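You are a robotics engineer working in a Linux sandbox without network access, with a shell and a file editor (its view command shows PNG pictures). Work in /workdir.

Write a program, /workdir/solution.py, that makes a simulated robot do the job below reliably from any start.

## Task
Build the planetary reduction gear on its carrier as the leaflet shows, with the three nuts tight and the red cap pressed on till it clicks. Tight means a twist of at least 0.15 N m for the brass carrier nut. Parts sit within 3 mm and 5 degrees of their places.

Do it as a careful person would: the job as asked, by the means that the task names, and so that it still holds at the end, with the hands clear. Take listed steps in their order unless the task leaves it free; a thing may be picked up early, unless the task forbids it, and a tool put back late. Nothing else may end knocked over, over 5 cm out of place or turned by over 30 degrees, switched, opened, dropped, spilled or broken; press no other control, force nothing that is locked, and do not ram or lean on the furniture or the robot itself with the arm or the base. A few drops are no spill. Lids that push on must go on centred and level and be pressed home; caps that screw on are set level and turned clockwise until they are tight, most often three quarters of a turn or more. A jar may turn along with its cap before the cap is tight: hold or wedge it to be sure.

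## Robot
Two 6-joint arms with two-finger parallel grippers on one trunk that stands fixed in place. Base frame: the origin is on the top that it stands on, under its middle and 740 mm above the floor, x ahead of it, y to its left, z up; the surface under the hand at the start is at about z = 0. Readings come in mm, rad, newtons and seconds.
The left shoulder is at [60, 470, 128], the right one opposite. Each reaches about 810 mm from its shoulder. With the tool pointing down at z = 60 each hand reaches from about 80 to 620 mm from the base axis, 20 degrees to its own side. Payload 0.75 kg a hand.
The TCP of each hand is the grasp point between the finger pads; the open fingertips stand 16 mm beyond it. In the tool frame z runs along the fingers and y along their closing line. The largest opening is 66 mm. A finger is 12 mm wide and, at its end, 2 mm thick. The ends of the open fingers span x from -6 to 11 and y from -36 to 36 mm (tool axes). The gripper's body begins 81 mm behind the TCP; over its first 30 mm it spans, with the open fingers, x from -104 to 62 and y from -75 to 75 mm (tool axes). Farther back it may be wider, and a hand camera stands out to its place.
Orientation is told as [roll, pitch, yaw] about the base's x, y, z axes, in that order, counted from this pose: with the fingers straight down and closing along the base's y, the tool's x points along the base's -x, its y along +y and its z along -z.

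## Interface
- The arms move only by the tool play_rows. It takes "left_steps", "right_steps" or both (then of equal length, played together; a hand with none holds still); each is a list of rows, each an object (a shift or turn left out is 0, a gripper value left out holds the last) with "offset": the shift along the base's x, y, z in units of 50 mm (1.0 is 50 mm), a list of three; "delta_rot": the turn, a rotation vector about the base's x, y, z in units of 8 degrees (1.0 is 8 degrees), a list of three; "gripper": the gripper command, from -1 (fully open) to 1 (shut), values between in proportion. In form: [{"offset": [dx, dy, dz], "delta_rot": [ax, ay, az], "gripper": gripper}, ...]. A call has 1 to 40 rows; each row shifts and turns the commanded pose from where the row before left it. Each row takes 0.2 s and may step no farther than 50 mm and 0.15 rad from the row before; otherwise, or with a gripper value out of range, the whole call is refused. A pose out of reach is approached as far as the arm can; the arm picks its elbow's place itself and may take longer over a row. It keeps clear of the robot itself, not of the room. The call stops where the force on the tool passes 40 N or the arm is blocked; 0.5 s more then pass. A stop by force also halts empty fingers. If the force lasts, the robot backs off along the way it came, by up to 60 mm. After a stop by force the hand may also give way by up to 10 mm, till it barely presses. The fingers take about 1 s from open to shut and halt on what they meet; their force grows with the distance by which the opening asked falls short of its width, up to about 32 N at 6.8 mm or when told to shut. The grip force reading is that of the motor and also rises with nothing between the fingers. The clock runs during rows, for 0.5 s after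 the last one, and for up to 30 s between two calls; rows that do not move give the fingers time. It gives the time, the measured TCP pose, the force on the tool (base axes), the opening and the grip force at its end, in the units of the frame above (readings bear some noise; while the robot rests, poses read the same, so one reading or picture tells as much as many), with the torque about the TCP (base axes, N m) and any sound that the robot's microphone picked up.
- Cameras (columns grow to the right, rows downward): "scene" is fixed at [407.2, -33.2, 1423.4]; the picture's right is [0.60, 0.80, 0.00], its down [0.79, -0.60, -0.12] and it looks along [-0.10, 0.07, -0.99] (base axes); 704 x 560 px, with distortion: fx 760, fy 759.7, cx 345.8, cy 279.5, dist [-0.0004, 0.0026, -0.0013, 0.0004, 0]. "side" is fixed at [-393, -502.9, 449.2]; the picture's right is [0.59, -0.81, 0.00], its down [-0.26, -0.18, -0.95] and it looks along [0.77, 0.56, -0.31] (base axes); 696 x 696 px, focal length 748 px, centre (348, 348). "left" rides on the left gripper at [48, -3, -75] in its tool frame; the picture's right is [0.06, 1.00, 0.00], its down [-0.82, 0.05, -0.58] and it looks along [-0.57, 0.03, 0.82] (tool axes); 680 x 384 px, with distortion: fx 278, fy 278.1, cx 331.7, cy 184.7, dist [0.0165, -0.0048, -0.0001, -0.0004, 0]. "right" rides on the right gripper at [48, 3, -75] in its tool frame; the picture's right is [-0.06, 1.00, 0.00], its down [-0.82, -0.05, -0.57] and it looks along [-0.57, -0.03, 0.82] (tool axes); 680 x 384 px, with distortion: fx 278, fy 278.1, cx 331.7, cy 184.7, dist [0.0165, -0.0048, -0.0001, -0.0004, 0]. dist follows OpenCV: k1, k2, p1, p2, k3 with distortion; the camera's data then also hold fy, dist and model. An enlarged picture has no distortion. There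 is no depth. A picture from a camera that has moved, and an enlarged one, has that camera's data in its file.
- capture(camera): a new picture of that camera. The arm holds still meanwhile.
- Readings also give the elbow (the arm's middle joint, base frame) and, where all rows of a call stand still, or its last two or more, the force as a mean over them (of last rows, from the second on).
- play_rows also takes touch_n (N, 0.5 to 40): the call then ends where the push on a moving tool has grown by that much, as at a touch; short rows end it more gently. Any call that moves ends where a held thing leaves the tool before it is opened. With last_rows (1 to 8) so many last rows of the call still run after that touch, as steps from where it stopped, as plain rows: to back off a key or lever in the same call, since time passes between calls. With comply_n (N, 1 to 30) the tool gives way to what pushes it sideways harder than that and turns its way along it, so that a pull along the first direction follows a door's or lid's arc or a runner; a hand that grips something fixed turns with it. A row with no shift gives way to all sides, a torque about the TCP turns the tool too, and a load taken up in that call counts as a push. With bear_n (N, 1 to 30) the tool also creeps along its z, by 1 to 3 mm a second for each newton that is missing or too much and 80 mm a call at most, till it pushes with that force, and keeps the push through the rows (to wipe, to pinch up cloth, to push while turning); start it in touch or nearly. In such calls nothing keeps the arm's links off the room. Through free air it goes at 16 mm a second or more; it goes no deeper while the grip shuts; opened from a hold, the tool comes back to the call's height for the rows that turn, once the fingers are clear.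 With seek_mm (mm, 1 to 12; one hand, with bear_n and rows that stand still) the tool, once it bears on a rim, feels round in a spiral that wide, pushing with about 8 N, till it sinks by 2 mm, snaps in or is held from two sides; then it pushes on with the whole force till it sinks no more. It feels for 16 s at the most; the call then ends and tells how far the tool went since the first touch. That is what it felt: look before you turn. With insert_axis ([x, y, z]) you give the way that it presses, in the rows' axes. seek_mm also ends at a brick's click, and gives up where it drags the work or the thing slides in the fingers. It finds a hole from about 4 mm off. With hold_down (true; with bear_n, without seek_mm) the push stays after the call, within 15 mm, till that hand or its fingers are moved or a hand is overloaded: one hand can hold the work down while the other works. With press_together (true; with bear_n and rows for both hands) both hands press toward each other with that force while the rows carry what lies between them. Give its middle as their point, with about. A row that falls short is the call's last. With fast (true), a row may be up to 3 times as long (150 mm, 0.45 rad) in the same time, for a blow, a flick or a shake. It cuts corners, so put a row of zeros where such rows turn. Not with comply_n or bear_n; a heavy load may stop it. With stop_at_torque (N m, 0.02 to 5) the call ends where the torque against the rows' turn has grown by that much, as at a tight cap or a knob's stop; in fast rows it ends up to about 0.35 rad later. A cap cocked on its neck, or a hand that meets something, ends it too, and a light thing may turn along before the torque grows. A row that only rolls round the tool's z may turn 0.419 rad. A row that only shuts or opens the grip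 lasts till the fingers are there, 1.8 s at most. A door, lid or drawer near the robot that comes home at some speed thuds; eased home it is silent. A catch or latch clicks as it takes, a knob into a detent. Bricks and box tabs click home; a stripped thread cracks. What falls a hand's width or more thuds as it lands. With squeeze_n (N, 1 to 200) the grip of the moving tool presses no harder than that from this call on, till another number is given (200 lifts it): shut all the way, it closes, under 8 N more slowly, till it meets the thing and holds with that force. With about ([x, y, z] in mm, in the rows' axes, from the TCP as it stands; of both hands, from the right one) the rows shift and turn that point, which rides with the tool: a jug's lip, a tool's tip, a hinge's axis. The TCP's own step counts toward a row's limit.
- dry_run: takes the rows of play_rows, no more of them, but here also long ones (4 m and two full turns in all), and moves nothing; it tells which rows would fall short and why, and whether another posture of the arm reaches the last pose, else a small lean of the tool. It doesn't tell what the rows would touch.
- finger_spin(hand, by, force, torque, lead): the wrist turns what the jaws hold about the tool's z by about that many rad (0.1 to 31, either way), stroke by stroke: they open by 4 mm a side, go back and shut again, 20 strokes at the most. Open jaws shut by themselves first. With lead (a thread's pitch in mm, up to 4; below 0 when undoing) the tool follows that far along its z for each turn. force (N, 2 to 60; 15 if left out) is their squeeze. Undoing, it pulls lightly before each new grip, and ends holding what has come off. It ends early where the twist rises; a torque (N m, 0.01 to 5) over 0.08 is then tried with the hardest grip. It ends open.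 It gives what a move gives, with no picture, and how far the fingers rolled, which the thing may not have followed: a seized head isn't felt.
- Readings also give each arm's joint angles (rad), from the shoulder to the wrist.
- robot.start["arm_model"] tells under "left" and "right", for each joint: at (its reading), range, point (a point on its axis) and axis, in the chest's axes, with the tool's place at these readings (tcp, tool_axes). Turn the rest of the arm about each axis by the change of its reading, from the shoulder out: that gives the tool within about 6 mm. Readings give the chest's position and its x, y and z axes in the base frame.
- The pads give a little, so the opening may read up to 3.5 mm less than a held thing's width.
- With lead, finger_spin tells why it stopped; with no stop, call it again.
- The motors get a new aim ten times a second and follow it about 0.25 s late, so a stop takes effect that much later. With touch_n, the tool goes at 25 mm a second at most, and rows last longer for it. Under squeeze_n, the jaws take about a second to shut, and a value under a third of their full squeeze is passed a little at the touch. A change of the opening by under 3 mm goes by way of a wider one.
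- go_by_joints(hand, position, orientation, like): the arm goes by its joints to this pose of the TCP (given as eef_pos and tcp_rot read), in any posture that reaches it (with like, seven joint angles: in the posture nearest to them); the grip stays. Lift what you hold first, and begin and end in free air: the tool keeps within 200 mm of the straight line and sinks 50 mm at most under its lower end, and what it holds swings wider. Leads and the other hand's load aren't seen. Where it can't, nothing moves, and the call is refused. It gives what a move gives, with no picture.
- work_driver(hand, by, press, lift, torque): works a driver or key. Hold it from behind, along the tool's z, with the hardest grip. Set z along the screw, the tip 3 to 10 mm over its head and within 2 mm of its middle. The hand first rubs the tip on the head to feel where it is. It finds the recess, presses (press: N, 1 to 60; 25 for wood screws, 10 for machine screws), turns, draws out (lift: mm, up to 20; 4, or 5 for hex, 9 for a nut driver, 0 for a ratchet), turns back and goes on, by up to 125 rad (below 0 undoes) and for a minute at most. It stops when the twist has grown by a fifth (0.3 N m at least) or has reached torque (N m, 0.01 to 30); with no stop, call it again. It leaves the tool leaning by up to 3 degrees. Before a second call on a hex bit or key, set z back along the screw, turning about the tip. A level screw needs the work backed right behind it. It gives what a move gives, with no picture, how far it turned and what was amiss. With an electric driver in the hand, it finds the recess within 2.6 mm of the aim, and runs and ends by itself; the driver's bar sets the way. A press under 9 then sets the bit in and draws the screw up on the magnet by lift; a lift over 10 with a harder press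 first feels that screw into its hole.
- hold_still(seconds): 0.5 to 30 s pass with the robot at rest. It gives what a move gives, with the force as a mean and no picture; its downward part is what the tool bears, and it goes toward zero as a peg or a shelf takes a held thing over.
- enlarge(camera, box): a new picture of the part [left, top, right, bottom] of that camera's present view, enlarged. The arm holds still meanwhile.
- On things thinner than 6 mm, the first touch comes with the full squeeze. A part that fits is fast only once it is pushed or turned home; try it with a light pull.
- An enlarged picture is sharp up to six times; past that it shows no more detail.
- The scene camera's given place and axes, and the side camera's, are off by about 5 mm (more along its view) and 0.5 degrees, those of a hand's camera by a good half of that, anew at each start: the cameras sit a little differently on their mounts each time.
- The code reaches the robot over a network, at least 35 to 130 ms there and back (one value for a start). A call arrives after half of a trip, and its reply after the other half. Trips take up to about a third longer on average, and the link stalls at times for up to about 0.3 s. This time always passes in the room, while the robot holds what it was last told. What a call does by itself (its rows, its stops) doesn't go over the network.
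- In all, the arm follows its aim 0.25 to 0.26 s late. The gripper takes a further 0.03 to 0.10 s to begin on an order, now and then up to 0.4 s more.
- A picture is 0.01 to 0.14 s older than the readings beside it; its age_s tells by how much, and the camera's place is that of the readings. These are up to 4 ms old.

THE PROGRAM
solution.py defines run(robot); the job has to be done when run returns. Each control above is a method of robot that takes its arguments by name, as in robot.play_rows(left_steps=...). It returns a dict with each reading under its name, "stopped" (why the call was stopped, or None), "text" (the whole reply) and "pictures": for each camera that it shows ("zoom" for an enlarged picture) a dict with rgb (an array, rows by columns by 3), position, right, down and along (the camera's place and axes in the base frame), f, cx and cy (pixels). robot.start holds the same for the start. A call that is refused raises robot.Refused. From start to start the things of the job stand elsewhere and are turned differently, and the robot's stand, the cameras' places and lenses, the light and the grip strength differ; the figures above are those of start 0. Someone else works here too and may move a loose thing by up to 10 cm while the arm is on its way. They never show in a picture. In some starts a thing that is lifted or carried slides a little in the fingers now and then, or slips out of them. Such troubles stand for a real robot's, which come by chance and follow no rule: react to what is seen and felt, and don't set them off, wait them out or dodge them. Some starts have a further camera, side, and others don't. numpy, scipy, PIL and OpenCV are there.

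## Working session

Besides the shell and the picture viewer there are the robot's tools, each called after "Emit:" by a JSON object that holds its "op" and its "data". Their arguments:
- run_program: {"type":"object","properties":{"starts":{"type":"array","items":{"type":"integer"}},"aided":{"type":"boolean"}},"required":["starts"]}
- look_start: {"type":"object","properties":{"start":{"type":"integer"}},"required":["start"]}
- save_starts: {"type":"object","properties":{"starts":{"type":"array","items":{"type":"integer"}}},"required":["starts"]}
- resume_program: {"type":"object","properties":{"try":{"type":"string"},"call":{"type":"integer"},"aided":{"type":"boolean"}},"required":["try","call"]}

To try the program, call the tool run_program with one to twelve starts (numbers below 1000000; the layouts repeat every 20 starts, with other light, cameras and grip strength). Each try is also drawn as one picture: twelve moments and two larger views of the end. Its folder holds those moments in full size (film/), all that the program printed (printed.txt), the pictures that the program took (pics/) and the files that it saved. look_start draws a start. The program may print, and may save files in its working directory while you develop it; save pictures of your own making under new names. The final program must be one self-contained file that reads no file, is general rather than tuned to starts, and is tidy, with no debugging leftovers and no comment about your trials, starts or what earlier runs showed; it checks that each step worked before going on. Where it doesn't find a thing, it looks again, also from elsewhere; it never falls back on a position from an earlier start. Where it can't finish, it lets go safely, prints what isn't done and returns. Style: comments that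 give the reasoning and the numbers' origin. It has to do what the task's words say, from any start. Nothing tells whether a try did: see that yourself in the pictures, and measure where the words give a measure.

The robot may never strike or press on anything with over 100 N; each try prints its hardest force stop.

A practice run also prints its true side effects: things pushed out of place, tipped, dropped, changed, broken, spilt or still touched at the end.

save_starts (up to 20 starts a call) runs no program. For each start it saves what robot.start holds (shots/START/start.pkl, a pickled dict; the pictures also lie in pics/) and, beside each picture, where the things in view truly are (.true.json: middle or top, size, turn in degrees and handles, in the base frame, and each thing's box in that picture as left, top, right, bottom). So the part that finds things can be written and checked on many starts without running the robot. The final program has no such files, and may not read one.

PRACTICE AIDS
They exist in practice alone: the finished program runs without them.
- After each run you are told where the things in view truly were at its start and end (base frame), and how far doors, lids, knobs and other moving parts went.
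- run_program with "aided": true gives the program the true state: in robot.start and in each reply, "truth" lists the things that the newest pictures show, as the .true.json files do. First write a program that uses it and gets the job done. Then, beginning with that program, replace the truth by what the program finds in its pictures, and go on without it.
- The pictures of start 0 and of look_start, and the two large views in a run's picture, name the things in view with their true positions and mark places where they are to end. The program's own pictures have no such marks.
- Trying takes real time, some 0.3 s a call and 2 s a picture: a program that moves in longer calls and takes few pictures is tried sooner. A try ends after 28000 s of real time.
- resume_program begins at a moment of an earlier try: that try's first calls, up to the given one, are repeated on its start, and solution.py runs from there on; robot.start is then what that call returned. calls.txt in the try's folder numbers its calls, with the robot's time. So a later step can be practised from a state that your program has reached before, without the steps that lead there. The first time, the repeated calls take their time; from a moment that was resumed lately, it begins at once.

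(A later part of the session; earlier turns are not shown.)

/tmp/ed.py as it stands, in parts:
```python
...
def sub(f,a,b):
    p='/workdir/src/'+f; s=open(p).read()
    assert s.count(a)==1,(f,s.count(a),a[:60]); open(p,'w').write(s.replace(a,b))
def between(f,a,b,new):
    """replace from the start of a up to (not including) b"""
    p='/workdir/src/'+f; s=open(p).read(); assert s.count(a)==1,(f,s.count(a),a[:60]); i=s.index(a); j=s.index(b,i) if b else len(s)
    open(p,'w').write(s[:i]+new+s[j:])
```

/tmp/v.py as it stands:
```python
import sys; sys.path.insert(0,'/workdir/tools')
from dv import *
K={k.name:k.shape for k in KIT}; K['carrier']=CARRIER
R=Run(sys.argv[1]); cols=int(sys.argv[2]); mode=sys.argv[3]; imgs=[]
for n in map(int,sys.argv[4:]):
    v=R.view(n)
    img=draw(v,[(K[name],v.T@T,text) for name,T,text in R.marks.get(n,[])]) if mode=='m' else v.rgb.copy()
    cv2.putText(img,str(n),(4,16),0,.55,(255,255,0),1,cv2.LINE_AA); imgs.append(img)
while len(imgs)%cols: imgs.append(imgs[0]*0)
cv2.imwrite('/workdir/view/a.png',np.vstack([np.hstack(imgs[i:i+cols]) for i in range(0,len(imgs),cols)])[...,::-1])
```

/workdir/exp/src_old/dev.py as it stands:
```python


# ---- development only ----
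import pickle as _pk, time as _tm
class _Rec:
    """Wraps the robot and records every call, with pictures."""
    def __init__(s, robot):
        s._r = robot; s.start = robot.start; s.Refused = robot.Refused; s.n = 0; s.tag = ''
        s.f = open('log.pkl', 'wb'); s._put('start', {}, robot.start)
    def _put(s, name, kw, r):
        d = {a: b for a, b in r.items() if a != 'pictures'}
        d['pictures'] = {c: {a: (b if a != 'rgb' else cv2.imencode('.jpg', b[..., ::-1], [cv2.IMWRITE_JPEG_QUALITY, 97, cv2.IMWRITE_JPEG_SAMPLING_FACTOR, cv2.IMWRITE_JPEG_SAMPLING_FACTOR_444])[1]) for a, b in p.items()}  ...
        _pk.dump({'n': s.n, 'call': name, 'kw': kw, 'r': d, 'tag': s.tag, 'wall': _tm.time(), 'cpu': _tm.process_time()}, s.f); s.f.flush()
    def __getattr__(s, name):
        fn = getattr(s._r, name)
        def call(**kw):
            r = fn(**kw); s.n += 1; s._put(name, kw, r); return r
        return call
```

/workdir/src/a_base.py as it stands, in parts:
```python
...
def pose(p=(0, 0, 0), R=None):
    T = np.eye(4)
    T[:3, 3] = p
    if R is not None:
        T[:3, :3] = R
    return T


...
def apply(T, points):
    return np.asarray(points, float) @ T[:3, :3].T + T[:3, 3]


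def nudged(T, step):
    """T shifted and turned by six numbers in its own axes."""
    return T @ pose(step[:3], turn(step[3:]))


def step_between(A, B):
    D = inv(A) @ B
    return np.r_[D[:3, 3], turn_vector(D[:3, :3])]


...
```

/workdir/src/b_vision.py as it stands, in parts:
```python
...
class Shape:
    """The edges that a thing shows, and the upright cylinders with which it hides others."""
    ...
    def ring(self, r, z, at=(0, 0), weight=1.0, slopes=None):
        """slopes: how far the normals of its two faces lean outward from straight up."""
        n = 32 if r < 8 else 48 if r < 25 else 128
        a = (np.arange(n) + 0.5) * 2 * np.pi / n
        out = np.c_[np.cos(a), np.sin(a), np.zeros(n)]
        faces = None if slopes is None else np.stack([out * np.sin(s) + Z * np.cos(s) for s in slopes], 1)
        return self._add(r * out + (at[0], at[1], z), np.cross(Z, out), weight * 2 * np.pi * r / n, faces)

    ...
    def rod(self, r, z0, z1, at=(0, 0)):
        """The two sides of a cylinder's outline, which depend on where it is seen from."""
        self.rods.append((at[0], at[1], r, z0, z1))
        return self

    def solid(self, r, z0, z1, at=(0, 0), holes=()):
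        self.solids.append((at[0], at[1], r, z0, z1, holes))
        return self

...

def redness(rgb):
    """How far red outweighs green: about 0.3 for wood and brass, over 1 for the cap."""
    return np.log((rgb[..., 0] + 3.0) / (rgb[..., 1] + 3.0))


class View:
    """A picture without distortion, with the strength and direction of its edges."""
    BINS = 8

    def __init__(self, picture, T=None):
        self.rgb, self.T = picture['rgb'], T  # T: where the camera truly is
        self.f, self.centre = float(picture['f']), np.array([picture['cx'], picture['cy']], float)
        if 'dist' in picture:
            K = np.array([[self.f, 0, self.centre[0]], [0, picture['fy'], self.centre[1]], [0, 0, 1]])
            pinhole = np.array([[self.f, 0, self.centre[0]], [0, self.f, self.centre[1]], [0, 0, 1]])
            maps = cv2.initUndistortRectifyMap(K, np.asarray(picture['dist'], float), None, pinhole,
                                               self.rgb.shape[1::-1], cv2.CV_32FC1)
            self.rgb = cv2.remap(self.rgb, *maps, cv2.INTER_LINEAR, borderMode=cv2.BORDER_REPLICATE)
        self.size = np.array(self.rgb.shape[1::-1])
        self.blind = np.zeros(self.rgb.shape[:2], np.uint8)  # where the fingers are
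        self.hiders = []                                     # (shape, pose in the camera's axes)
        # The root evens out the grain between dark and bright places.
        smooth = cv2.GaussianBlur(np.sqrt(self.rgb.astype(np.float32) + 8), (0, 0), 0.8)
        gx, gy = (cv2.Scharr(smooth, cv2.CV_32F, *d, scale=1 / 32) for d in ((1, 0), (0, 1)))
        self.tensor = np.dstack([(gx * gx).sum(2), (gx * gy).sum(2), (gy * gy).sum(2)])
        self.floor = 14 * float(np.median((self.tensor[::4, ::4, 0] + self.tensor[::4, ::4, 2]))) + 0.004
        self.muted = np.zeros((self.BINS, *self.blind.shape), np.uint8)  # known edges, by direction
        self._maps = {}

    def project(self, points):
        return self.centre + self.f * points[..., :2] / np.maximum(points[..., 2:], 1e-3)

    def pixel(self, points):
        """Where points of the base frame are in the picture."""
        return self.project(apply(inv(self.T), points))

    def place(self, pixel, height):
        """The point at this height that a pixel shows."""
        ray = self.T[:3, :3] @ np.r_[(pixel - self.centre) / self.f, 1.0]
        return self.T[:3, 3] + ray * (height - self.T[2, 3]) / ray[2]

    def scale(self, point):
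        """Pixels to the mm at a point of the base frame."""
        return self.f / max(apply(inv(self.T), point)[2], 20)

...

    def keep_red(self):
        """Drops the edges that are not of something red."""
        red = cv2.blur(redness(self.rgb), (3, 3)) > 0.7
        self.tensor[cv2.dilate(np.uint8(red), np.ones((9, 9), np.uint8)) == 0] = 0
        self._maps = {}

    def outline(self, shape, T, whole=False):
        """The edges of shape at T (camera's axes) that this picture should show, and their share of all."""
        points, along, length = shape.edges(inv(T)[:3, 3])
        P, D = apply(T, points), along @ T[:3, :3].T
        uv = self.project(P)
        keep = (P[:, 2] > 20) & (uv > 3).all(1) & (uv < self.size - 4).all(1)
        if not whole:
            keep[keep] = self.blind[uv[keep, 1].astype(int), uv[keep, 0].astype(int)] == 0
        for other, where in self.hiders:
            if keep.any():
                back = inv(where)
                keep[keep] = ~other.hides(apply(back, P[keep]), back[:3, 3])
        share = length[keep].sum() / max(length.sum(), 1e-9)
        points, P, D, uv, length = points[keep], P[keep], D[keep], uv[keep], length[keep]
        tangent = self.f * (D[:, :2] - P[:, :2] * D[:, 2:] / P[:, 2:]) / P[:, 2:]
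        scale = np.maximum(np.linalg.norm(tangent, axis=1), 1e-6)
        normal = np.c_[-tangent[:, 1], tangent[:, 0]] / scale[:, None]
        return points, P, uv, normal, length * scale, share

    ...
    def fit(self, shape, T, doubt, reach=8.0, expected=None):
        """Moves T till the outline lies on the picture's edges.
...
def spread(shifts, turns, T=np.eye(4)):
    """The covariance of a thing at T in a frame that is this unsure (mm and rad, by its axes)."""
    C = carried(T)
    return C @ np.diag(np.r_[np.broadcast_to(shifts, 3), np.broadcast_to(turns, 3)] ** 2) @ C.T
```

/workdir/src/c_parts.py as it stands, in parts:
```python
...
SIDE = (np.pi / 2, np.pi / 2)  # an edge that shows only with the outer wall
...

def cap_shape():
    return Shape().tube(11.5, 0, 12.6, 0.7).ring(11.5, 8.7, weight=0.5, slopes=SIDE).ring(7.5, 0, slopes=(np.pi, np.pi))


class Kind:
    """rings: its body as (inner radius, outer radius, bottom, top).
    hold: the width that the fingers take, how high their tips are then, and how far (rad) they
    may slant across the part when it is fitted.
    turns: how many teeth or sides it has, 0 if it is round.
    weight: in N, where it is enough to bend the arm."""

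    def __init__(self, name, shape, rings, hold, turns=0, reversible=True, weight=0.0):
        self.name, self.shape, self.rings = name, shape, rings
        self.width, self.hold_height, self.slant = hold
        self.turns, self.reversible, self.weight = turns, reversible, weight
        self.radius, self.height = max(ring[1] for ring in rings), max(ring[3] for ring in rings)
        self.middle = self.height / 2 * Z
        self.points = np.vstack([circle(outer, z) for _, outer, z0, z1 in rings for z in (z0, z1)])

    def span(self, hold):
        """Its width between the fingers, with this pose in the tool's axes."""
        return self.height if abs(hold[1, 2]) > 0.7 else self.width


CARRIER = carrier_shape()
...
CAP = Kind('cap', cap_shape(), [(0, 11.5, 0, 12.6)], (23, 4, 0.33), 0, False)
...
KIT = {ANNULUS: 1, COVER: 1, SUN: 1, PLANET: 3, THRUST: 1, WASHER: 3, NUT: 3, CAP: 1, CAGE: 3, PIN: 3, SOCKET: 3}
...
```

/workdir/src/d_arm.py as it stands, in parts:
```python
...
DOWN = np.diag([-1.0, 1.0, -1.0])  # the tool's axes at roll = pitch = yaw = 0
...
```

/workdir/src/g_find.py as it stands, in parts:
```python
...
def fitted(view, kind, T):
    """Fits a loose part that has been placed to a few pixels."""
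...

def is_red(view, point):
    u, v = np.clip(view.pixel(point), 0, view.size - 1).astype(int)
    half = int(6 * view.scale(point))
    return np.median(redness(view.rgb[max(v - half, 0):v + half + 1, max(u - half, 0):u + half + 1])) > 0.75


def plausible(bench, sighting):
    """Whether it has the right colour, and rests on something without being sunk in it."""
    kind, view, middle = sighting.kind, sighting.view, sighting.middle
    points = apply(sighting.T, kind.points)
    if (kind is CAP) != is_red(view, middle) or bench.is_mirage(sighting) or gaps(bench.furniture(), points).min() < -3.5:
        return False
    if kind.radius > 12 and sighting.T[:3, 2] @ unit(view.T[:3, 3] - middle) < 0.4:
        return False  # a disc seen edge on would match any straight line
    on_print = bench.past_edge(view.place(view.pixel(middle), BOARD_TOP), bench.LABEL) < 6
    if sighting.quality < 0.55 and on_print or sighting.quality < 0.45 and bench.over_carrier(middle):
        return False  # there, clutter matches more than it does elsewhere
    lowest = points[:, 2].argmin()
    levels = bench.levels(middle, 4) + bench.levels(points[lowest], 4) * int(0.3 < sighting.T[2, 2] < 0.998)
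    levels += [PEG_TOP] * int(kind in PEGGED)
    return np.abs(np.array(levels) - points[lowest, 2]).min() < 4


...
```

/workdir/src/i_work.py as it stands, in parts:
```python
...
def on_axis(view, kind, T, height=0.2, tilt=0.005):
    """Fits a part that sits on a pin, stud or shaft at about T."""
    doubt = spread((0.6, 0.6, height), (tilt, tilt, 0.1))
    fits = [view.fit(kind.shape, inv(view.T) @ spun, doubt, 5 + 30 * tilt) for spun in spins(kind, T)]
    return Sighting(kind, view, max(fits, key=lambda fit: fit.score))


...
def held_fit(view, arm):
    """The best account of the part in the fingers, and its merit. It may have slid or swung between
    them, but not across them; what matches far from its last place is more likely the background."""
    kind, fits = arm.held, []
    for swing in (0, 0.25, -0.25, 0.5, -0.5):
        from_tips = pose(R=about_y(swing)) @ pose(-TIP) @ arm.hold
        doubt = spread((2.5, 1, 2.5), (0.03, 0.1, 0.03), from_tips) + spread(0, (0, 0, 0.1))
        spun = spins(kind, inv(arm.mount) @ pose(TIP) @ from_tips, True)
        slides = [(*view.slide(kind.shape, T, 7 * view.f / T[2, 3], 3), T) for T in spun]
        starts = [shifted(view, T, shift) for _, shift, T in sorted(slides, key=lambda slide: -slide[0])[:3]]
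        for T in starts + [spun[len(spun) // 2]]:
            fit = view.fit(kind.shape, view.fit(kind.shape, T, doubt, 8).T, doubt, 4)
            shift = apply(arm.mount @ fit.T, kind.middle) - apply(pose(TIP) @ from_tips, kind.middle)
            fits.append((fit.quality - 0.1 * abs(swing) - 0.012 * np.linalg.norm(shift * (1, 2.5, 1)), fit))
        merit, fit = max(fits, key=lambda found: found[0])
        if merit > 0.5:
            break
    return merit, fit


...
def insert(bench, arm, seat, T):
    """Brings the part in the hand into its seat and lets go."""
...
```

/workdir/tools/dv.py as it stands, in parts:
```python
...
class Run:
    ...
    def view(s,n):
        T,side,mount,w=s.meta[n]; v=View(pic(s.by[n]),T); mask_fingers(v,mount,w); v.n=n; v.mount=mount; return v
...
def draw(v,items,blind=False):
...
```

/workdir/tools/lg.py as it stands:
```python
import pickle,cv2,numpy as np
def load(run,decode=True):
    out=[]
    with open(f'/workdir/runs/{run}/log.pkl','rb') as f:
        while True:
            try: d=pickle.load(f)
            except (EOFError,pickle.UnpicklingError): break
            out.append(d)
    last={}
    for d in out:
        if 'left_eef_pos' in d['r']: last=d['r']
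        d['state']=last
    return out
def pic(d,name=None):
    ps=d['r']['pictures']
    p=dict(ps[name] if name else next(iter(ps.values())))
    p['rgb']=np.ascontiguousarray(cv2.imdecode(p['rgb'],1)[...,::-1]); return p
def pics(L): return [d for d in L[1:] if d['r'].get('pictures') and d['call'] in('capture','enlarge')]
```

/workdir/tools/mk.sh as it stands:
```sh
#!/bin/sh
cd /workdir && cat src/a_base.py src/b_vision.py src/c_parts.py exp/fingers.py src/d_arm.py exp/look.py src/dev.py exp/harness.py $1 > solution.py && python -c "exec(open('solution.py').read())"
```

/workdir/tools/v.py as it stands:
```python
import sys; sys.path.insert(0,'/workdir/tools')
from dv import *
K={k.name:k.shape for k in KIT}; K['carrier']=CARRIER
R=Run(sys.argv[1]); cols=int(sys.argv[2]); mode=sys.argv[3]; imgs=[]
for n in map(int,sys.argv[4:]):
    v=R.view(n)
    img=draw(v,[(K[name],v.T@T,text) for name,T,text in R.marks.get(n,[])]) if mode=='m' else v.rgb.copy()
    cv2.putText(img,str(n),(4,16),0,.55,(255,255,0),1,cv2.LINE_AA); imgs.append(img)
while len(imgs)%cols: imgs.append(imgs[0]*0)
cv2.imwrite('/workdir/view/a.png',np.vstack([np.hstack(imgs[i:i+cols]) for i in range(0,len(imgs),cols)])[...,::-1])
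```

```bash
cd /workdir; cat > /tmp/t4.py <<'EOF'
exec(open('/workdir/tools/dv.py').read())
K={k.name:k.shape for k in KIT}; K['carrier']=CARRIER
imgs=[]
for name,n in (('013_start0',882),('013_start17',788),('013_start13',806),('013_start13',715)):
    R=Run(name); v=R.view(n)
    imgs.append(draw(v,[(K[nm],v.T@T,text) for nm,T,text in R.marks.get(n,[])]))
    r=np.clip(redness(v.rgb)*170,0,255).astype(np.uint8); imgs.append(np.dstack([r]*3))
cv2.imwrite('/workdir/view/a.png',np.vstack([np.hstack(imgs[i:i+2]) for i in range(0,len(imgs),2)])[...,::-1])
EOF
python /tmp/t4.py; grep -A22 "^87[0-9] .*" runs/013_start0/out.txt | tail -32
```

```text
871   carrier v871 0.31 0.17 [-0.37  0.62  0.23 -0.01 -0.01 -0.02]
871 confirm v871 cap 0.71 1.0 1 [ 0.57 -0.69  6.35  0.18  0.48  0.  ]
871 SETBACK the cap has stuck on its way down
873 plan cap 2.51 [261.47 130.14  93.67] left
875 identify v875 cap [260.  132.7  93.3] t2 q0.48 s0.54 w3.2
875 identify v875 cap [260.  132.7  93.3] t2 q0.48 s0.54 w3.2
875 grasp left cap 0.18 37 tilt 2.28 slant -0.0 [-1.04  0.41  1.51  0.    1.25  0.42]
878   settle [0.03 0.01 0.41]
879   shut 21.6 [0.33 0.42 0.01]
881 insert left cap tilt 0.11 [-1.05  0.37  1.51  0.02  1.25 -0.48] [-1.2  -0.04  0.36]
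882   hold v882 cap 0.66 0.41 1 [ 2.29 -1.7  -5.17  0.08 -2.56 -0.  ]
883   carrier v883 0.77 0.06 [-0.02  0.75  0.06  0.03 -0.01 -0.04]
884   settle [-1.78  1.1  -2.68]
885   settle [ 0.33  0.51 -0.18]
886   stage 4.5 0 [-0.04  0.41  0.31]
887   stage -1.2 0 [-0.32 -0.59  1.61]
891   carrier v891 0.31 0.12 [-0.13  0.57  0.27  0.04 -0.02  0.  ]
891 confirm v891 cap 0.68 1.0 1 [-0.24 -0.17  0.06 -0.1  -0.32  0.  ]
894   settle [0.43 0.39 0.16]
896 SOUND heard: snap
896   press 8 [ 0.45  0.28 -0.82] [-1.5, 3.1, 9.2] snap
899 ==== end clock 1608.5 wall 4070 cpu 125
```

View /workdir/view/a.png

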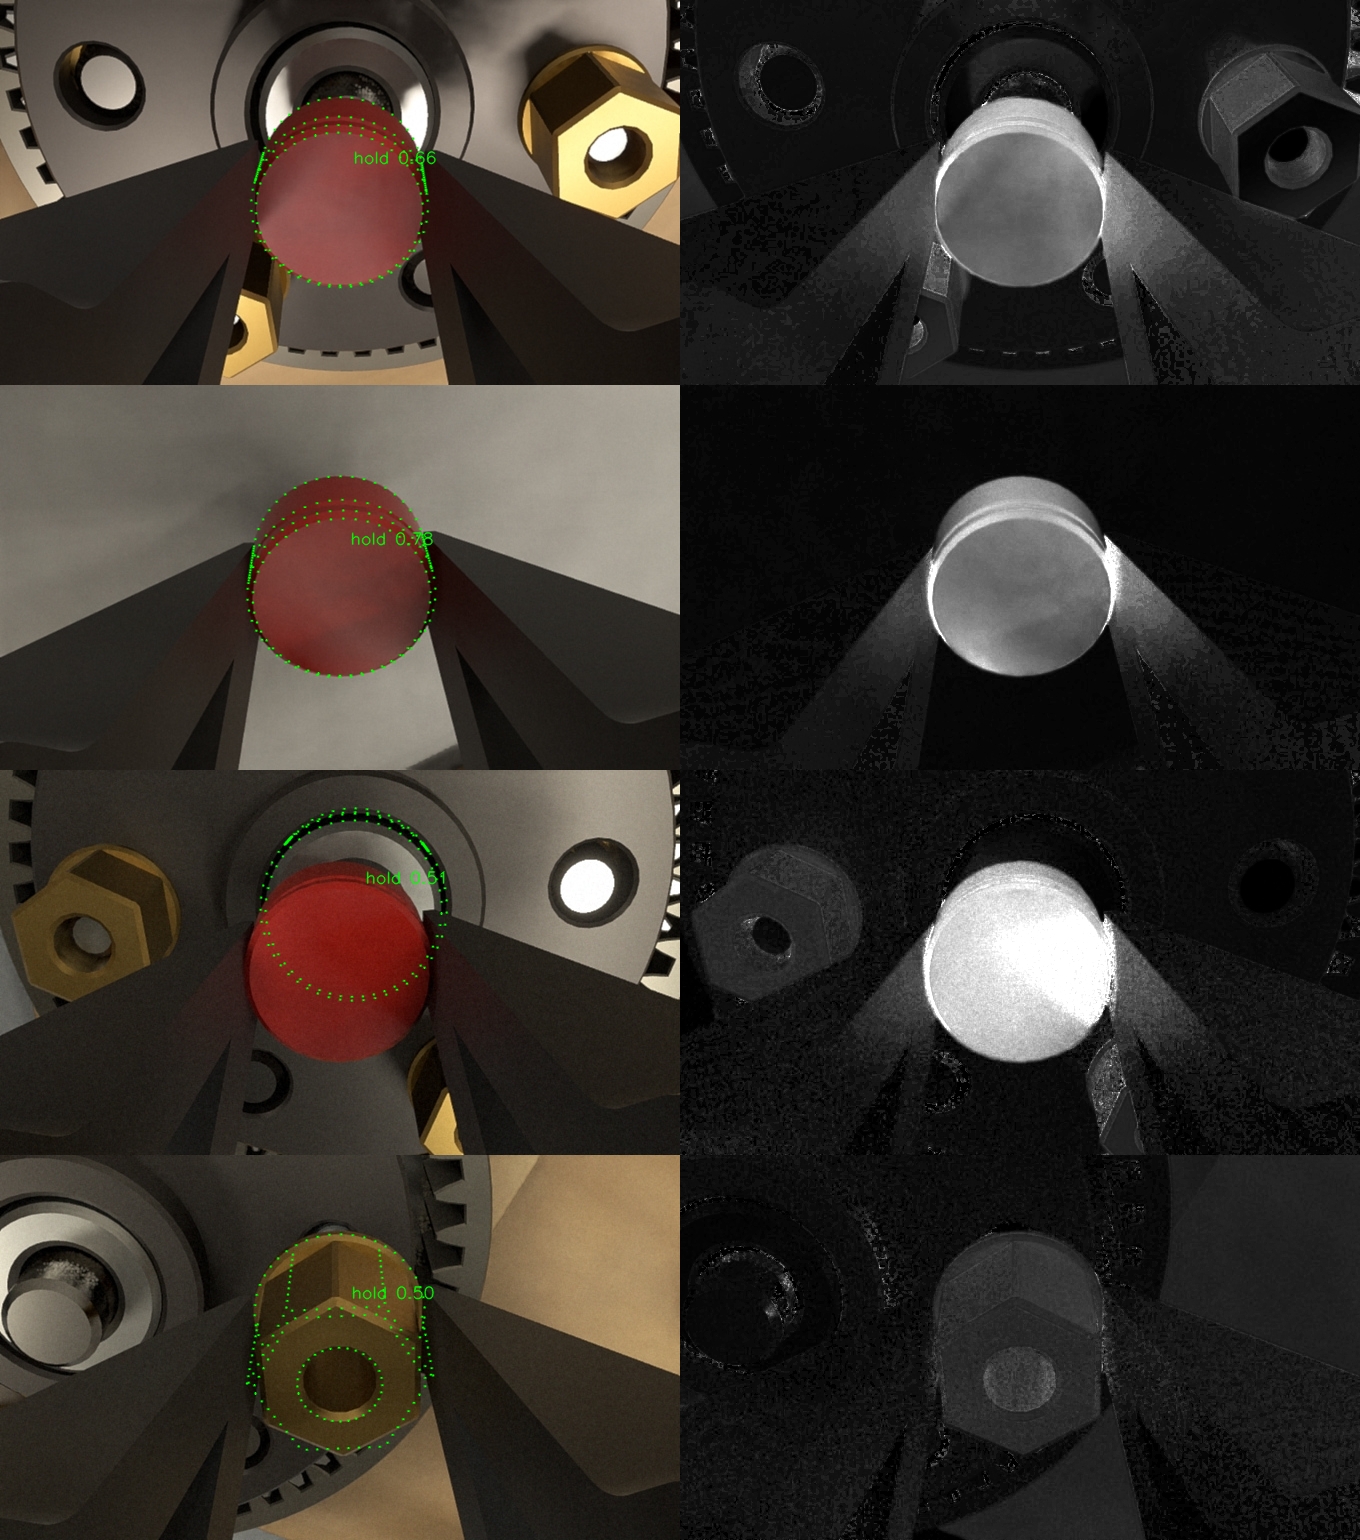

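```bash
cd /workdir; python tools/v.py 013_start0 2 m 862 871 875 891; grep -B12 "^871 confirm" runs/013_start0/out.txt
```

```text
855 identify v855 cap [ 193.9 -156.2   16.5] t0 q0.92 s0.94 w8.1 | cap [ 193.9 -156.2   16.6] t179 q0.69 s0.71 w6.2
855 grasp left cap 2.14 37 tilt 17.95 slant 18.0 [-1.4   1.13  0.58  0.12  1.13  2.85]
858   settle [-0.3  -0.12 -0.02]
859   shut 21.6 [-1.1  -0.33 -0.3 ]
861 insert left cap tilt 17.94 [-1.23  0.37  1.56  0.35  1.24  1.4 ] [-0.91  0.2  -0.86]
862   hold v862 cap 0.9 0.81 1 [-0.32  0.27  0.47  0.07  0.41  0.  ]
863   carrier v863 0.88 0.03 [-0.32  0.49  0.36 -0.01 -0.01 -0.01]
864   settle [-0.65  1.45 -2.21]
865   settle [-0.43  0.26 -0.41]
866   stage 4.5 0 [0.6  0.38 0.7 ]
867   stage -1.2 0 [0.12 0.   0.99]
871   carrier v871 0.31 0.17 [-0.37  0.62  0.23 -0.01 -0.01 -0.02]
871 confirm v871 cap 0.71 1.0 1 [ 0.57 -0.69  6.35  0.18  0.48  0.  ]
```

View /workdir/view/a.png

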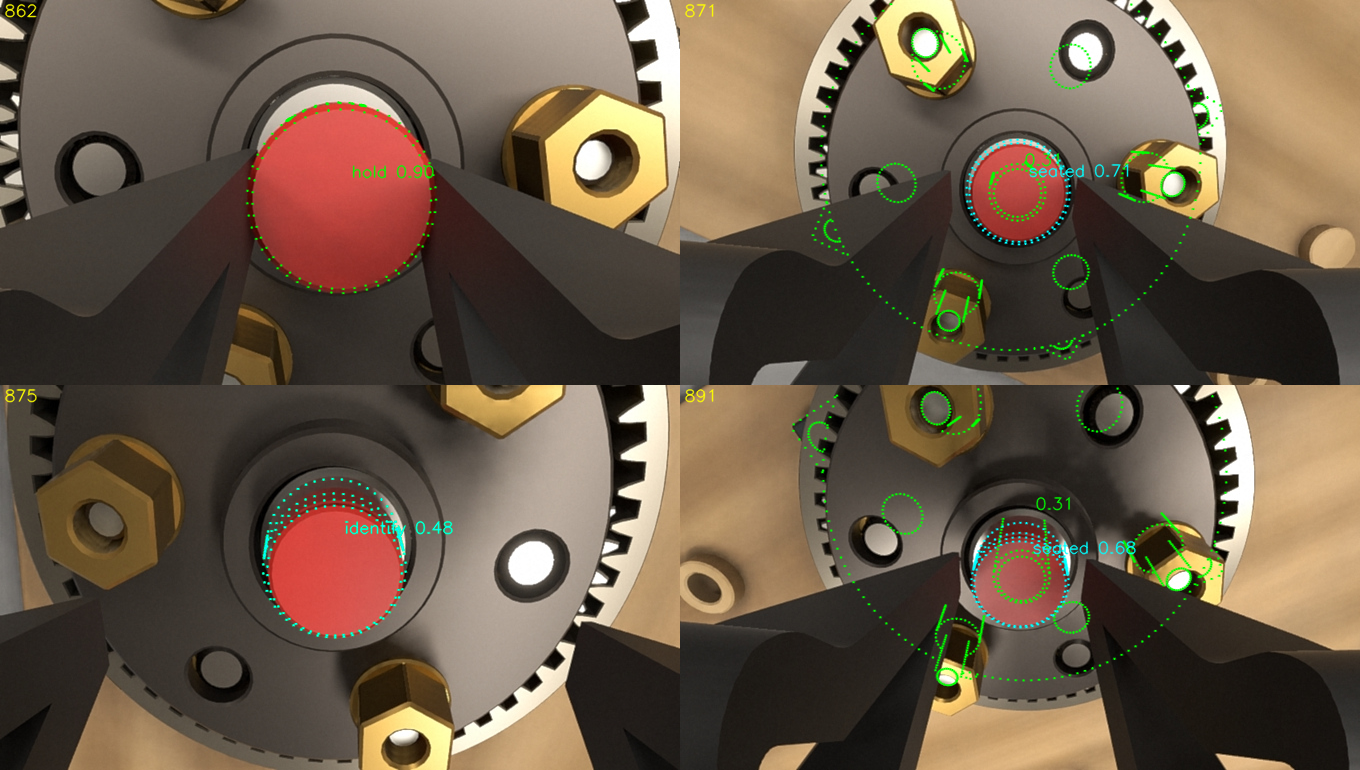

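```bash
cd /workdir; cat > /tmp/p4.py <<'EOF'
import sys; sys.path.insert(0,'/workdir/tools')
from ed import *
between('b_vision.py','def redness(rgb):','class View:','''def redness(rgb):
    """Over 2.5 for the cap, even under glare; under 1 for wood, brass and steel in any tint of light."""
    return np.sqrt(rgb.astype(np.float32) + 8) @ np.float32([1, -1.5, 0.5])


''')
between('b_vision.py','''        # The root evens out the grain''','''    def project(''','''        self.muted = np.zeros((self.BINS, *self.blind.shape), np.uint8)  # known edges, by direction
        self.find_edges(np.sqrt(self.rgb.astype(np.float32) + 8), 0.004)  # the root evens out the grain

    def find_edges(self, image, faintest):
        smooth = cv2.GaussianBlur(image, (0, 0), 0.8)
        gx, gy = (np.atleast_3d(cv2.Scharr(smooth, cv2.CV_32F, *d, scale=1 / 32)) for d in ((1, 0), (0, 1)))
        self.tensor = np.dstack([(gx * gx).sum(2), (gx * gy).sum(2), (gy * gy).sum(2)])
        self.floor = 14 * float(np.median((self.tensor[::4, ::4, 0] + self.tensor[::4, ::4, 2]))) + faintest
        self._maps = {}

    def keep_red(self):
        """Keeps only the edges of red things."""
        self.find_edges(np.maximum(redness(self.rgb), 0.5), 0.03)

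''')
s=open('/workdir/src/b_vision.py').read()
i=s.rindex('    def keep_red(self):'); j=s.index('    def outline(')
open('/workdir/src/b_vision.py','w').write(s[:i]+s[j:])
between('c_parts.py','def cap_shape():','class Kind:','''def cap_shape():
    shape = Shape().ring(11.5, 11.9, slopes=(0, np.pi / 2)).ring(11.5, 0.7, slopes=(np.pi / 2, np.pi))
    shape.ring(11.5, 8.7, weight=0.5, slopes=SIDE).ring(7.5, 0, slopes=(np.pi, np.pi))
    return shape.rod(11.5, 0.7, 11.9).solid(11.5, 0.7, 11.9)


''')
between('g_find.py','def is_red(','def plausible(','''def right_colour(sighting):
    """The cap is red, and the other small parts are not."""
    view, middle = sighting.view, sighting.middle
    u, v = np.clip(view.pixel(middle), 0, view.size - 1).astype(int)
    half = int(6 * view.scale(middle))
    red = np.median(redness(view.rgb[max(v - half, 0):v + half + 1, max(u - half, 0):u + half + 1]))
    return red > 1.5 if sighting.kind is CAP else red < 2.2


''')
sub('g_find.py',"if (kind is CAP) != is_red(view, middle) or bench","if not right_colour(sighting) or bench")
EOF
python /tmp/p4.py && tools/build.sh && cat > /tmp/t5.py <<'EOF'
exec(open('/workdir/tools/dv.py').read())
K={k.name:k for k in KIT}
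for name in ('013_start0','013_start13','013_start17','013_start4'):
    R=Run(name); red={}
    for n,ms in R.marks.items():
        for nm,C,text in ms:
            if nm=='carrier' or nm not in K: continue
            kind=K[nm]
            if nm!='cap' and not text.startswith(('enter','identify')): continue
            v=R.view(n); T=v.T@C; middle=apply(T,kind.middle)
            u,w=np.clip(v.pixel(middle),0,v.size-1).astype(int); half=int(6*v.scale(middle))
            r=np.median(redness(v.rgb[max(w-half,0):w+half+1,max(u-half,0):u+half+1])); red.setdefault(nm,[]).append(r)
            if nm=='cap':
                out='%s %d %s red %.1f'%(name,n,text,r)
                if text.startswith('seated'):
                    st=pickle.load(open(f'/workdir/runs/{name}/state20.pkl','rb')); T0=st['carrier']@pose(40*Z); v.keep_red()
                    s=on_axis(v,CAP,T0,2,0.03); out+=' new %.2f %s'%(s.score,step_between(T0,s.T)*(1,1,1,57,57,57))
                elif not text.startswith('hold'):
                    for F in (np.eye(4),pose(12.6*Z,DOWN)):
                        s=fitted(v,CAP,T@F); out+=' q%.2f w%.1f'%(s.quality,s.worth)
                print(out)
    print({k:(round(float(min(x)),1),round(float(max(x)),1)) for k,x in red.items()})
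EOF
python /tmp/t5.py; python /tmp/t3.py 013_start0 013_start13 013_start17 | grep cap
```

```text
2257 solution.py
013_start0 59 enter 0.68 red 5.4 q0.67 w4.8 q0.51 w3.5
013_start0 855 identify 0.92 red 4.5 q0.93 w6.0 q0.57 w3.6
013_start0 862 hold 0.90 red 5.2
013_start0 862 cap old 0.9 0.81 [-0.32  0.27  0.47  0.07  0.41  0.  ] new 0.91 0.68 m0.79 [-0.3   0.39  0.32  0.71  0.16 -0.  ] 0.1s
013_start0 882 cap old 0.66 0.41 [ 2.29 -1.7  -5.17  0.08 -2.56 -0.  ] new 0.72 0.37 m0.51 [  1.45  -1.25  -0.19 -12.01 -14.11   0.23] 0.2s
013_start13 806 cap old 0.51 0.02 [ 6.11  0.95 -4.91 -3.33  3.58  0.09] new 0.72 0.60 m0.65 [ 0.08  0.33  0.2   0.88  0.23 -0.01] 0.1s
013_start17 788 cap old 0.78 0.65 [-0.15  0.01  0.07 -0.03 -0.08 -0.01] new 0.79 0.72 m0.74 [-0.47 -0.07 -0.7  -0.01  0.18  0.  ] 0.1s
013_start17 803 cap old 0.69 0.58 [ 0.17 -0.01  0.21  0.05 -0.08 -0.09] new 0.73 0.55 m0.63 [ 0.3   0.01 -0.05  0.38 -0.62  0.  ] 0.1sTraceback (most recent call last):
  File "/tmp/t5.py", line 16, in <module>
    st=pickle.load(open(f'/workdir/runs/{name}/state20.pkl','rb')); T0=st['carrier']@pose(40*Z); v.keep_red()
                   ~~~~^^^^^^^^^^^^^^^^^^^^^^^^^^^^^^^^^^^^^^^^^^
FileNotFoundError: [Errno 2] No such file or directory: '/workdir/runs/013_start0/state20.pkl'
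```

```bash
cd /workdir; sed -i 's/state20/state19/' /tmp/t5.py; python /tmp/t5.py; cat > /tmp/t6.py <<'EOF'
exec(open('/workdir/tools/dv.py').read())
R=Run('013_start0'); v=R.view(882); C=[T for nm,T,t in R.marks[882]][0]; v.keep_red(); imgs=[]
for d in ((0,0,0,0,0,0),(-.8,.45,5,-12/57,-11.5/57,0)):
    T=nudged(C,np.array(d)); f=view_fit=v.fit(CAP.shape,T,spread(2,.03),4); print(f.score,f.weakest,step_between(C,f.T)*(1,1,1,57,57,57)); imgs.append(draw(v,[(CAP.shape,v.T@f.T,'')]))
e=np.clip(np.sqrt(v.tensor[...,0]+v.tensor[...,2])*400,0,255).astype(np.uint8); imgs+= [np.dstack([e]*3),np.dstack([np.clip(redness(v.rgb)*40,0,255).astype(np.uint8)]*3)]
cv2.imwrite('/workdir/view/a.png',np.vstack([np.hstack(imgs[i:i+2]) for i in range(0,len(imgs),2)])[...,::-1])
EOF
python /tmp/t6.py
```

```text
013_start0 59 enter 0.68 red 5.4 q0.67 w4.8 q0.51 w3.5
013_start0 855 identify 0.92 red 4.5 q0.93 w6.0 q0.57 w3.6
013_start0 862 hold 0.90 red 5.2
013_start0 871 seated 0.71 red 4.8 new 0.93 [-0.29  0.36  0.82 -1.06  0.02 -0.  ]
013_start0 875 identify 0.48 red 5.6 q0.40 w1.7 q0.31 w0.7
013_start0 875 identify 0.48 red 5.6 q0.40 w1.7 q0.31 w0.7
013_start0 882 hold 0.66 red 2.9
013_start0 891 seated 0.68 red 3.4 new 0.68 [-0.17  0.17 -0.85  1.61  3.2   0.  ]
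{'annulus': (0.4, 0.4), 'cover': (0.3, 0.3), 'sun': (0.1, 0.1), 'planet': (0.3, 0.4), 'thrust ring': (0.3, 0.3), 'cage': (-0.5, 0.3), 'socket': (0.3, 0.3), 'washer': (0.2, 0.3), 'nut': (-1.4, 0.0), 'pin': (-0.1, 0.3), 'cap': (2.9, 5.6)}
013_start13 55 enter 0.62 red 4.9 q0.61 w4.1 q0.46 w2.7
013_start13 799 identify 0.52 red 5.3 q0.62 w4.0 q0.44 w2.5
013_start13 799 identify 0.52 red 5.3 q0.62 w4.0 q0.44 w2.5
013_start13 806 hold 0.51 red 5.3
013_start13 819 seated 0.50 red 0.6 new 0.02 [-0.44  0.39 -1.56 -0.56 -0.78  0.  ]
013_start13 824 identify 0.15 red 4.0 q0.15 w-1.1 q0.18 w-1.0
013_start13 824 identify 0.15 red 4.0 q0.15 w-1.1 q0.18 w-1.0
013_start13 1003 doubtful 0.20 red 1.7 q0.28 w0.3 q0.22 w-0.3
013_start13 1005 doubtful 0.21 red 1.7 q0.14 w-1.0 q0.14 w-1.0
{'cover': (0.1, 0.1), 'annulus': (0.2, 0.2), 'planet': (-0.1, 0.1), 'cage': (-0.2, 1.8), 'sun': (-0.1, -0.1), 'socket': (0.1, 0.2), 'nut': (-0.6, -0.1), 'cap': (0.6, 5.3), 'pin': (-0.6, 0.2), 'washer': (0.1, 0.2), 'thrust ring': (0.0, 0.1)}
013_start17 57 enter 0.67 red 4.7 q0.71 w5.2 q0.49 w3.1
013_start17 781 identify 0.75 red 3.7 q0.67 w4.7 q0.48 w3.0
013_start17 788 hold 0.78 red 2.7
013_start17 796 identify 0.82 red 4.1 q0.76 w5.8 q0.52 w3.6
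013_start17 803 hold 0.69 red 4.7
013_start17 813 seated 0.67 red 4.8 new 0.75 [-0.83  0.69  0.29 -1.41 -0.31  0.  ]
{'annulus': (0.4, 0.4), 'cage': (0.0, 0.3), 'cover': (0.3, 0.3), 'cap': (2.7, 4.8), 'planet': (-0.0, 0.3), 'sun': (0.1, 0.1), 'thrust ring': (0.3, 0.3), 'socket': (0.3, 0.4), 'washer': (0.2, 0.3), 'pin': (0.1, 0.4), 'nut': (-0.4, 0.1)}
013_start4 55 enter 0.64 red 4.7 q0.64 w4.4 q0.48 w3.1
{'annulus': (0.4, 0.4), 'cage': (-0.7, 0.2), 'cover': (0.0, 0.1), 'sun': (-0.0, 0.0), 'planet': (-0.1, 0.2), 'socket': (0.1, 0.2), 'nut': (-0.3, 0.4), 'cap': (4.7, 4.7), 'washer': (0.0, 0.2), 'thrust ring': (0.2, 0.2), 'pin': (-0.1, 0.2)}
0.6162502245131839 0.45954945857309515 [-0.08 -0.15 -0.87  2.07  4.13 -0.01]
0.7349563855235365 0.394344676289814 [ -0.6    0.49   5.04 -11.86 -11.77   0.04]
```

View /workdir/view/a.png

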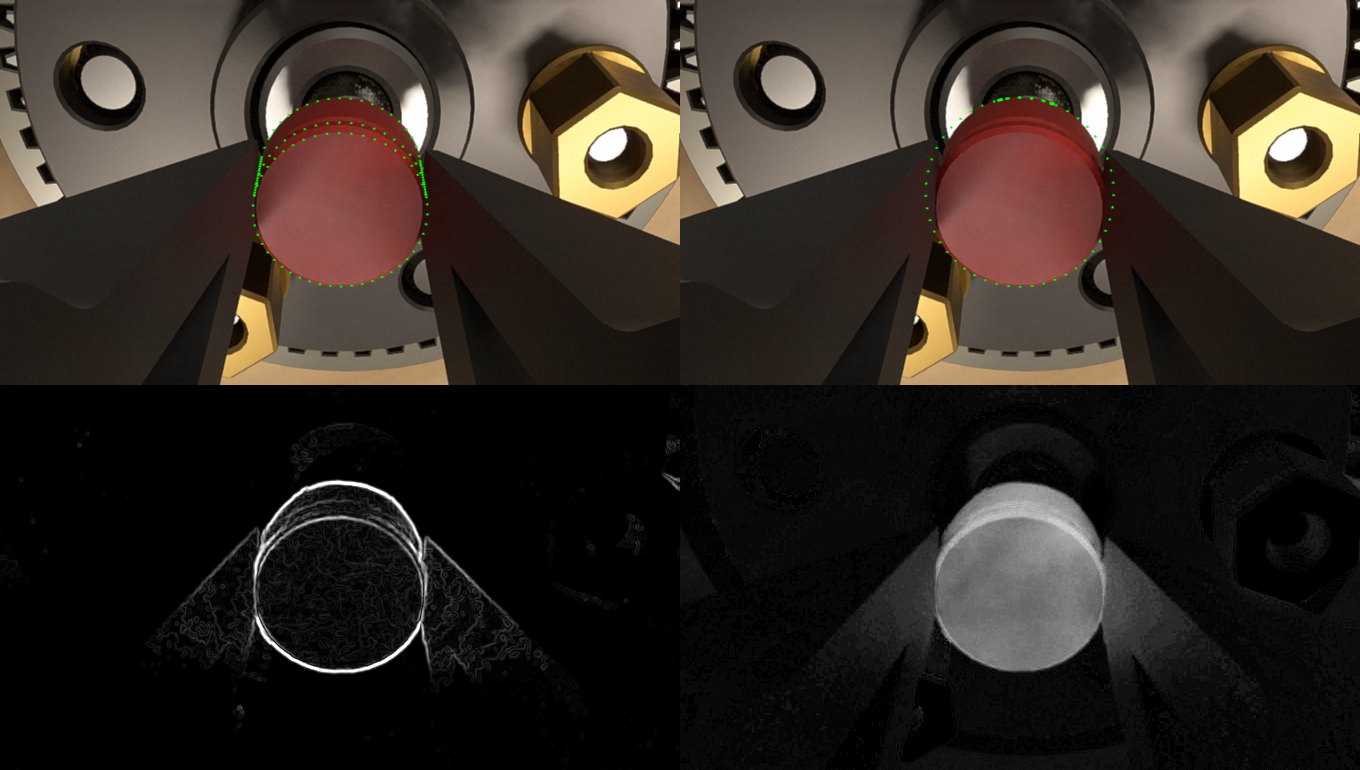

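```bash
cd /workdir; cat > /tmp/p5.py <<'EOF'
import sys; sys.path.insert(0,'/workdir/tools')
from ed import *
between('c_parts.py','def cap_shape():','class Kind:','''def cap_shape():
    """Of the bevel round its top, the outer edge shows on the far side and the inner one on the near side."""
    shape = Shape().ring(11.5, 11.9, slopes=np.negative(SIDE)).ring(10.8, 12.6, slopes=SIDE)
    shape.ring(11.5, 0.7, slopes=(np.pi / 2, np.pi)).ring(7.5, 0, slopes=(np.pi, np.pi))
    return shape.rod(11.5, 0.7, 11.9).solid(11.5, 0.7, 11.9)


''')
sub('i_work.py','fit.quality - 0.1 * abs(swing)','fit.quality - 0.2 * abs(swing)')
sub('g_find.py','sighting.kind is CAP else red < 2.2','sighting.kind is CAP else red < 2.5')
EOF
python /tmp/p5.py; tools/build.sh; python /tmp/t5.py | grep -v "{"; python /tmp/t3.py 013_start0 013_start13 013_start17 | grep cap; (python /tmp/t1.py 012_start19 012_start0 > /tmp/o1.txt 2>&1 &); python /tmp/t1.py 012_start3 012_start9 2>&1 | grep -v "^enter"; sleep 10; grep -v "^enter" /tmp/o1.txt
```

```text
2258 solution.py
013_start0 59 enter 0.68 red 5.4 q0.72 w5.0 q0.40 w1.7
013_start0 855 identify 0.92 red 4.5 q0.93 w6.0 q0.57 w3.6
013_start0 862 hold 0.90 red 5.2
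013_start0 871 seated 0.71 red 4.8 new 0.88 [-0.17  0.49  0.83 -0.29 -0.73  0.  ]
013_start0 875 identify 0.48 red 5.6 q0.52 w2.9 q0.47 w2.5
013_start0 875 identify 0.48 red 5.6 q0.52 w2.9 q0.47 w2.5
013_start0 882 hold 0.66 red 2.9
013_start0 891 seated 0.68 red 3.4 new 0.73 [-0.06  0.15 -0.3  -0.03 -0.76  0.  ]
013_start13 55 enter 0.62 red 4.9 q0.66 w4.3 q0.42 w1.9
013_start13 799 identify 0.52 red 5.3 q0.71 w4.8 q0.39 w1.6
013_start13 799 identify 0.52 red 5.3 q0.71 w4.8 q0.39 w1.6
013_start13 806 hold 0.51 red 5.3
013_start13 819 seated 0.50 red 0.6 new 0.02 [-0.45  0.41 -1.59 -0.6  -0.78 -0.  ]
013_start13 824 identify 0.15 red 4.0 q0.17 w-0.8 q0.21 w-0.4
013_start13 824 identify 0.15 red 4.0 q0.17 w-0.8 q0.21 w-0.4
013_start13 1003 doubtful 0.20 red 1.7 q0.24 w-0.1 q0.21 w-0.4
013_start13 1005 doubtful 0.21 red 1.7 q0.16 w-0.7 q0.23 w-0.2
013_start17 57 enter 0.67 red 4.7 q0.70 w4.7 q0.48 w2.6
013_start17 781 identify 0.75 red 3.7 q0.83 w6.0 q0.49 w2.7
013_start17 788 hold 0.78 red 2.7
013_start17 796 identify 0.82 red 4.1 q0.82 w6.0 q0.53 w3.3
013_start17 803 hold 0.69 red 4.7
013_start17 813 seated 0.67 red 4.8 new 0.73 [-0.75  0.68  0.6  -3.34 -1.34  0.02]
013_start4 55 enter 0.64 red 4.7 q0.65 w4.2 q0.42 w1.9
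013_start0 862 cap old 0.9 0.81 [-0.32  0.27  0.47  0.07  0.41  0.  ] new 0.90 0.67 m0.78 [-0.38  0.57  0.18  1.63  0.52 -0.01] 0.1s
013_start0 882 cap old 0.66 0.41 [ 2.29 -1.7  -5.17  0.08 -2.56 -0.  ] new 0.78 0.60 m0.61 [ 2.44 -1.9  -5.63 -0.13 -2.67  0.01] 0.1s
013_start13 806 cap old 0.51 0.02 [ 6.11  0.95 -4.91 -3.33  3.58  0.09] new 0.73 0.44 m0.54 [ 0.31  0.38  2.96 -3.32  7.51 -0.05] 0.1s
013_start17 788 cap old 0.78 0.65 [-0.15  0.01  0.07 -0.03 -0.08 -0.01] new 0.74 0.66 m0.70 [-0.58 -0.07  0.34 -1.63  7.58 -0.04] 0.1s
013_start17 803 cap old 0.69 0.58 [ 0.17 -0.01  0.21  0.05 -0.08 -0.09] new 0.67 0.50 m0.58 [ 0.38 -0.08  0.79 -3.11 -6.17 -0.  ] 0.1s
012_start3
doubtful v62 planet [219.  287.6  15.2] t24 q0.83 s0.85 w8.9
doubtful v49 thrust ring [473.   86.   13.8] t0 q0.61 s0.66 w6.5
doubtful v76 planet [256.3 506.8  19.1] t29 q0.54 s0.62 w4.3
doubtful v62 planet [226.6 376.7  16. ] t38 q0.54 s0.61 w3.6
doubtful v51 nut [ 574.7 -235.2    8.3] t179 q0.62 s0.65 w3.3
doubtful v49 pin [ 565.6 -113.8   17.7] t0 q0.37 s0.54 w1.0
doubtful v49 nut [551.  -53.2  10.3] t98 q0.32 s0.61 w0.1
doubtful v62 nut [307.2 210.9  22.5] t93 q0.27 s0.52 w-0.2
doubtful v51 pin [ 509.3 -249.7    6.2] t91 q0.25 s0.41 w-0.5
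91.04923176765442 ['planet', 'thrust ring', 'nut', 'pin']
012_start9
doubtful v49 thrust ring [469.5  84.5  14.1] t0 q0.64 s0.67 w6.9
doubtful v62 planet [216.1 384.8  14.5] t23 q0.76 s0.80 w6.4
doubtful v43 nut [198.8 -32.8  10.4] t0 q0.61 s0.68 w3.6
doubtful v55 nut [ 296.  -198.9   22. ] t0 q0.59 s0.66 w3.2
doubtful v57 pin [ 229.5 -226.9   29.8] t0 q0.57 s0.66 w3.1
doubtful v45 pin [197.2  90.7   5.3] t89 q0.48 s0.56 w1.9
doubtful v53 pin [ 444.2 -263.8    5. ] t89 q0.44 s0.59 w1.5
doubtful v49 nut [549.1 -93.4  10.3] t98 q0.34 s0.66 w0.4
doubtful v62 nut [304.2 209.6  22.5] t93 q0.28 s0.54 w-0.0
82.96482610702515 ['planet', 'thrust ring', 'nut', 'pin']
012_start19
doubtful v45 washer [ 351.6 -114.8   13.7] t0 q0.64 s0.67 w5.9
doubtful v55 washer [ 346.4 -167.4   13.7] t0 q0.59 s0.64 w5.3
doubtful v47 thrust ring [470.9  36.4  22.3] t0 q0.52 s0.59 w4.7
doubtful v57 cap [ 252.7 -327.5    6. ] t179 q0.67 s0.72 w4.5
doubtful v57 nut [ 333.5 -229.8   21.6] t0 q0.60 s0.69 w3.9
doubtful v55 pin [ 412.2 -279.    29.8] t0 q0.42 s0.55 w1.0
doubtful v62 nut [225.   62.5  22.4] t105 q0.34 s0.69 w0.7
doubtful v51 pin [ 548.5 -159.8   17.6] t0 q0.36 s0.51 w0.2
doubtful v43 pin [207.9 -36.1   4.9] t89 q0.32 s0.37 w0.1
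111.182457447052 ['thrust ring', 'washer', 'nut', 'cap', 'pin']
012_start0
doubtful v47 thrust ring [419.1  89.   13.6] t0 q0.55 s0.63 w5.3
doubtful v51 pin [ 499.2 -156.8   17.9] t0 q0.57 s0.70 w3.1
doubtful v51 pin [ 375.1 -178.9   29.7] t0 q0.58 s0.71 w3.1
doubtful v43 pin [184.7 -15.4  29.9] t0 q0.54 s0.59 w3.0
doubtful v60 cage [154.7 249.6   9.2] t89 q0.55 s0.61 w2.5
doubtful v53 cage [ 346.3 -271.3    8.1] t89 q0.38 s0.55 w0.3
doubtful v51 cage [ 411.  -328.9    9.8] t95 q0.33 s0.54 w-0.1
doubtful v76 cage [173.6 348.3  21. ] t100 q0.25 s0.50 w-0.3
doubtful v47 cage [499.9 -62.9  10.3] t84 q0.34 s0.65 w-0.4
70.24932813644409 ['planet', 'thrust ring', 'cage', 'pin']
```

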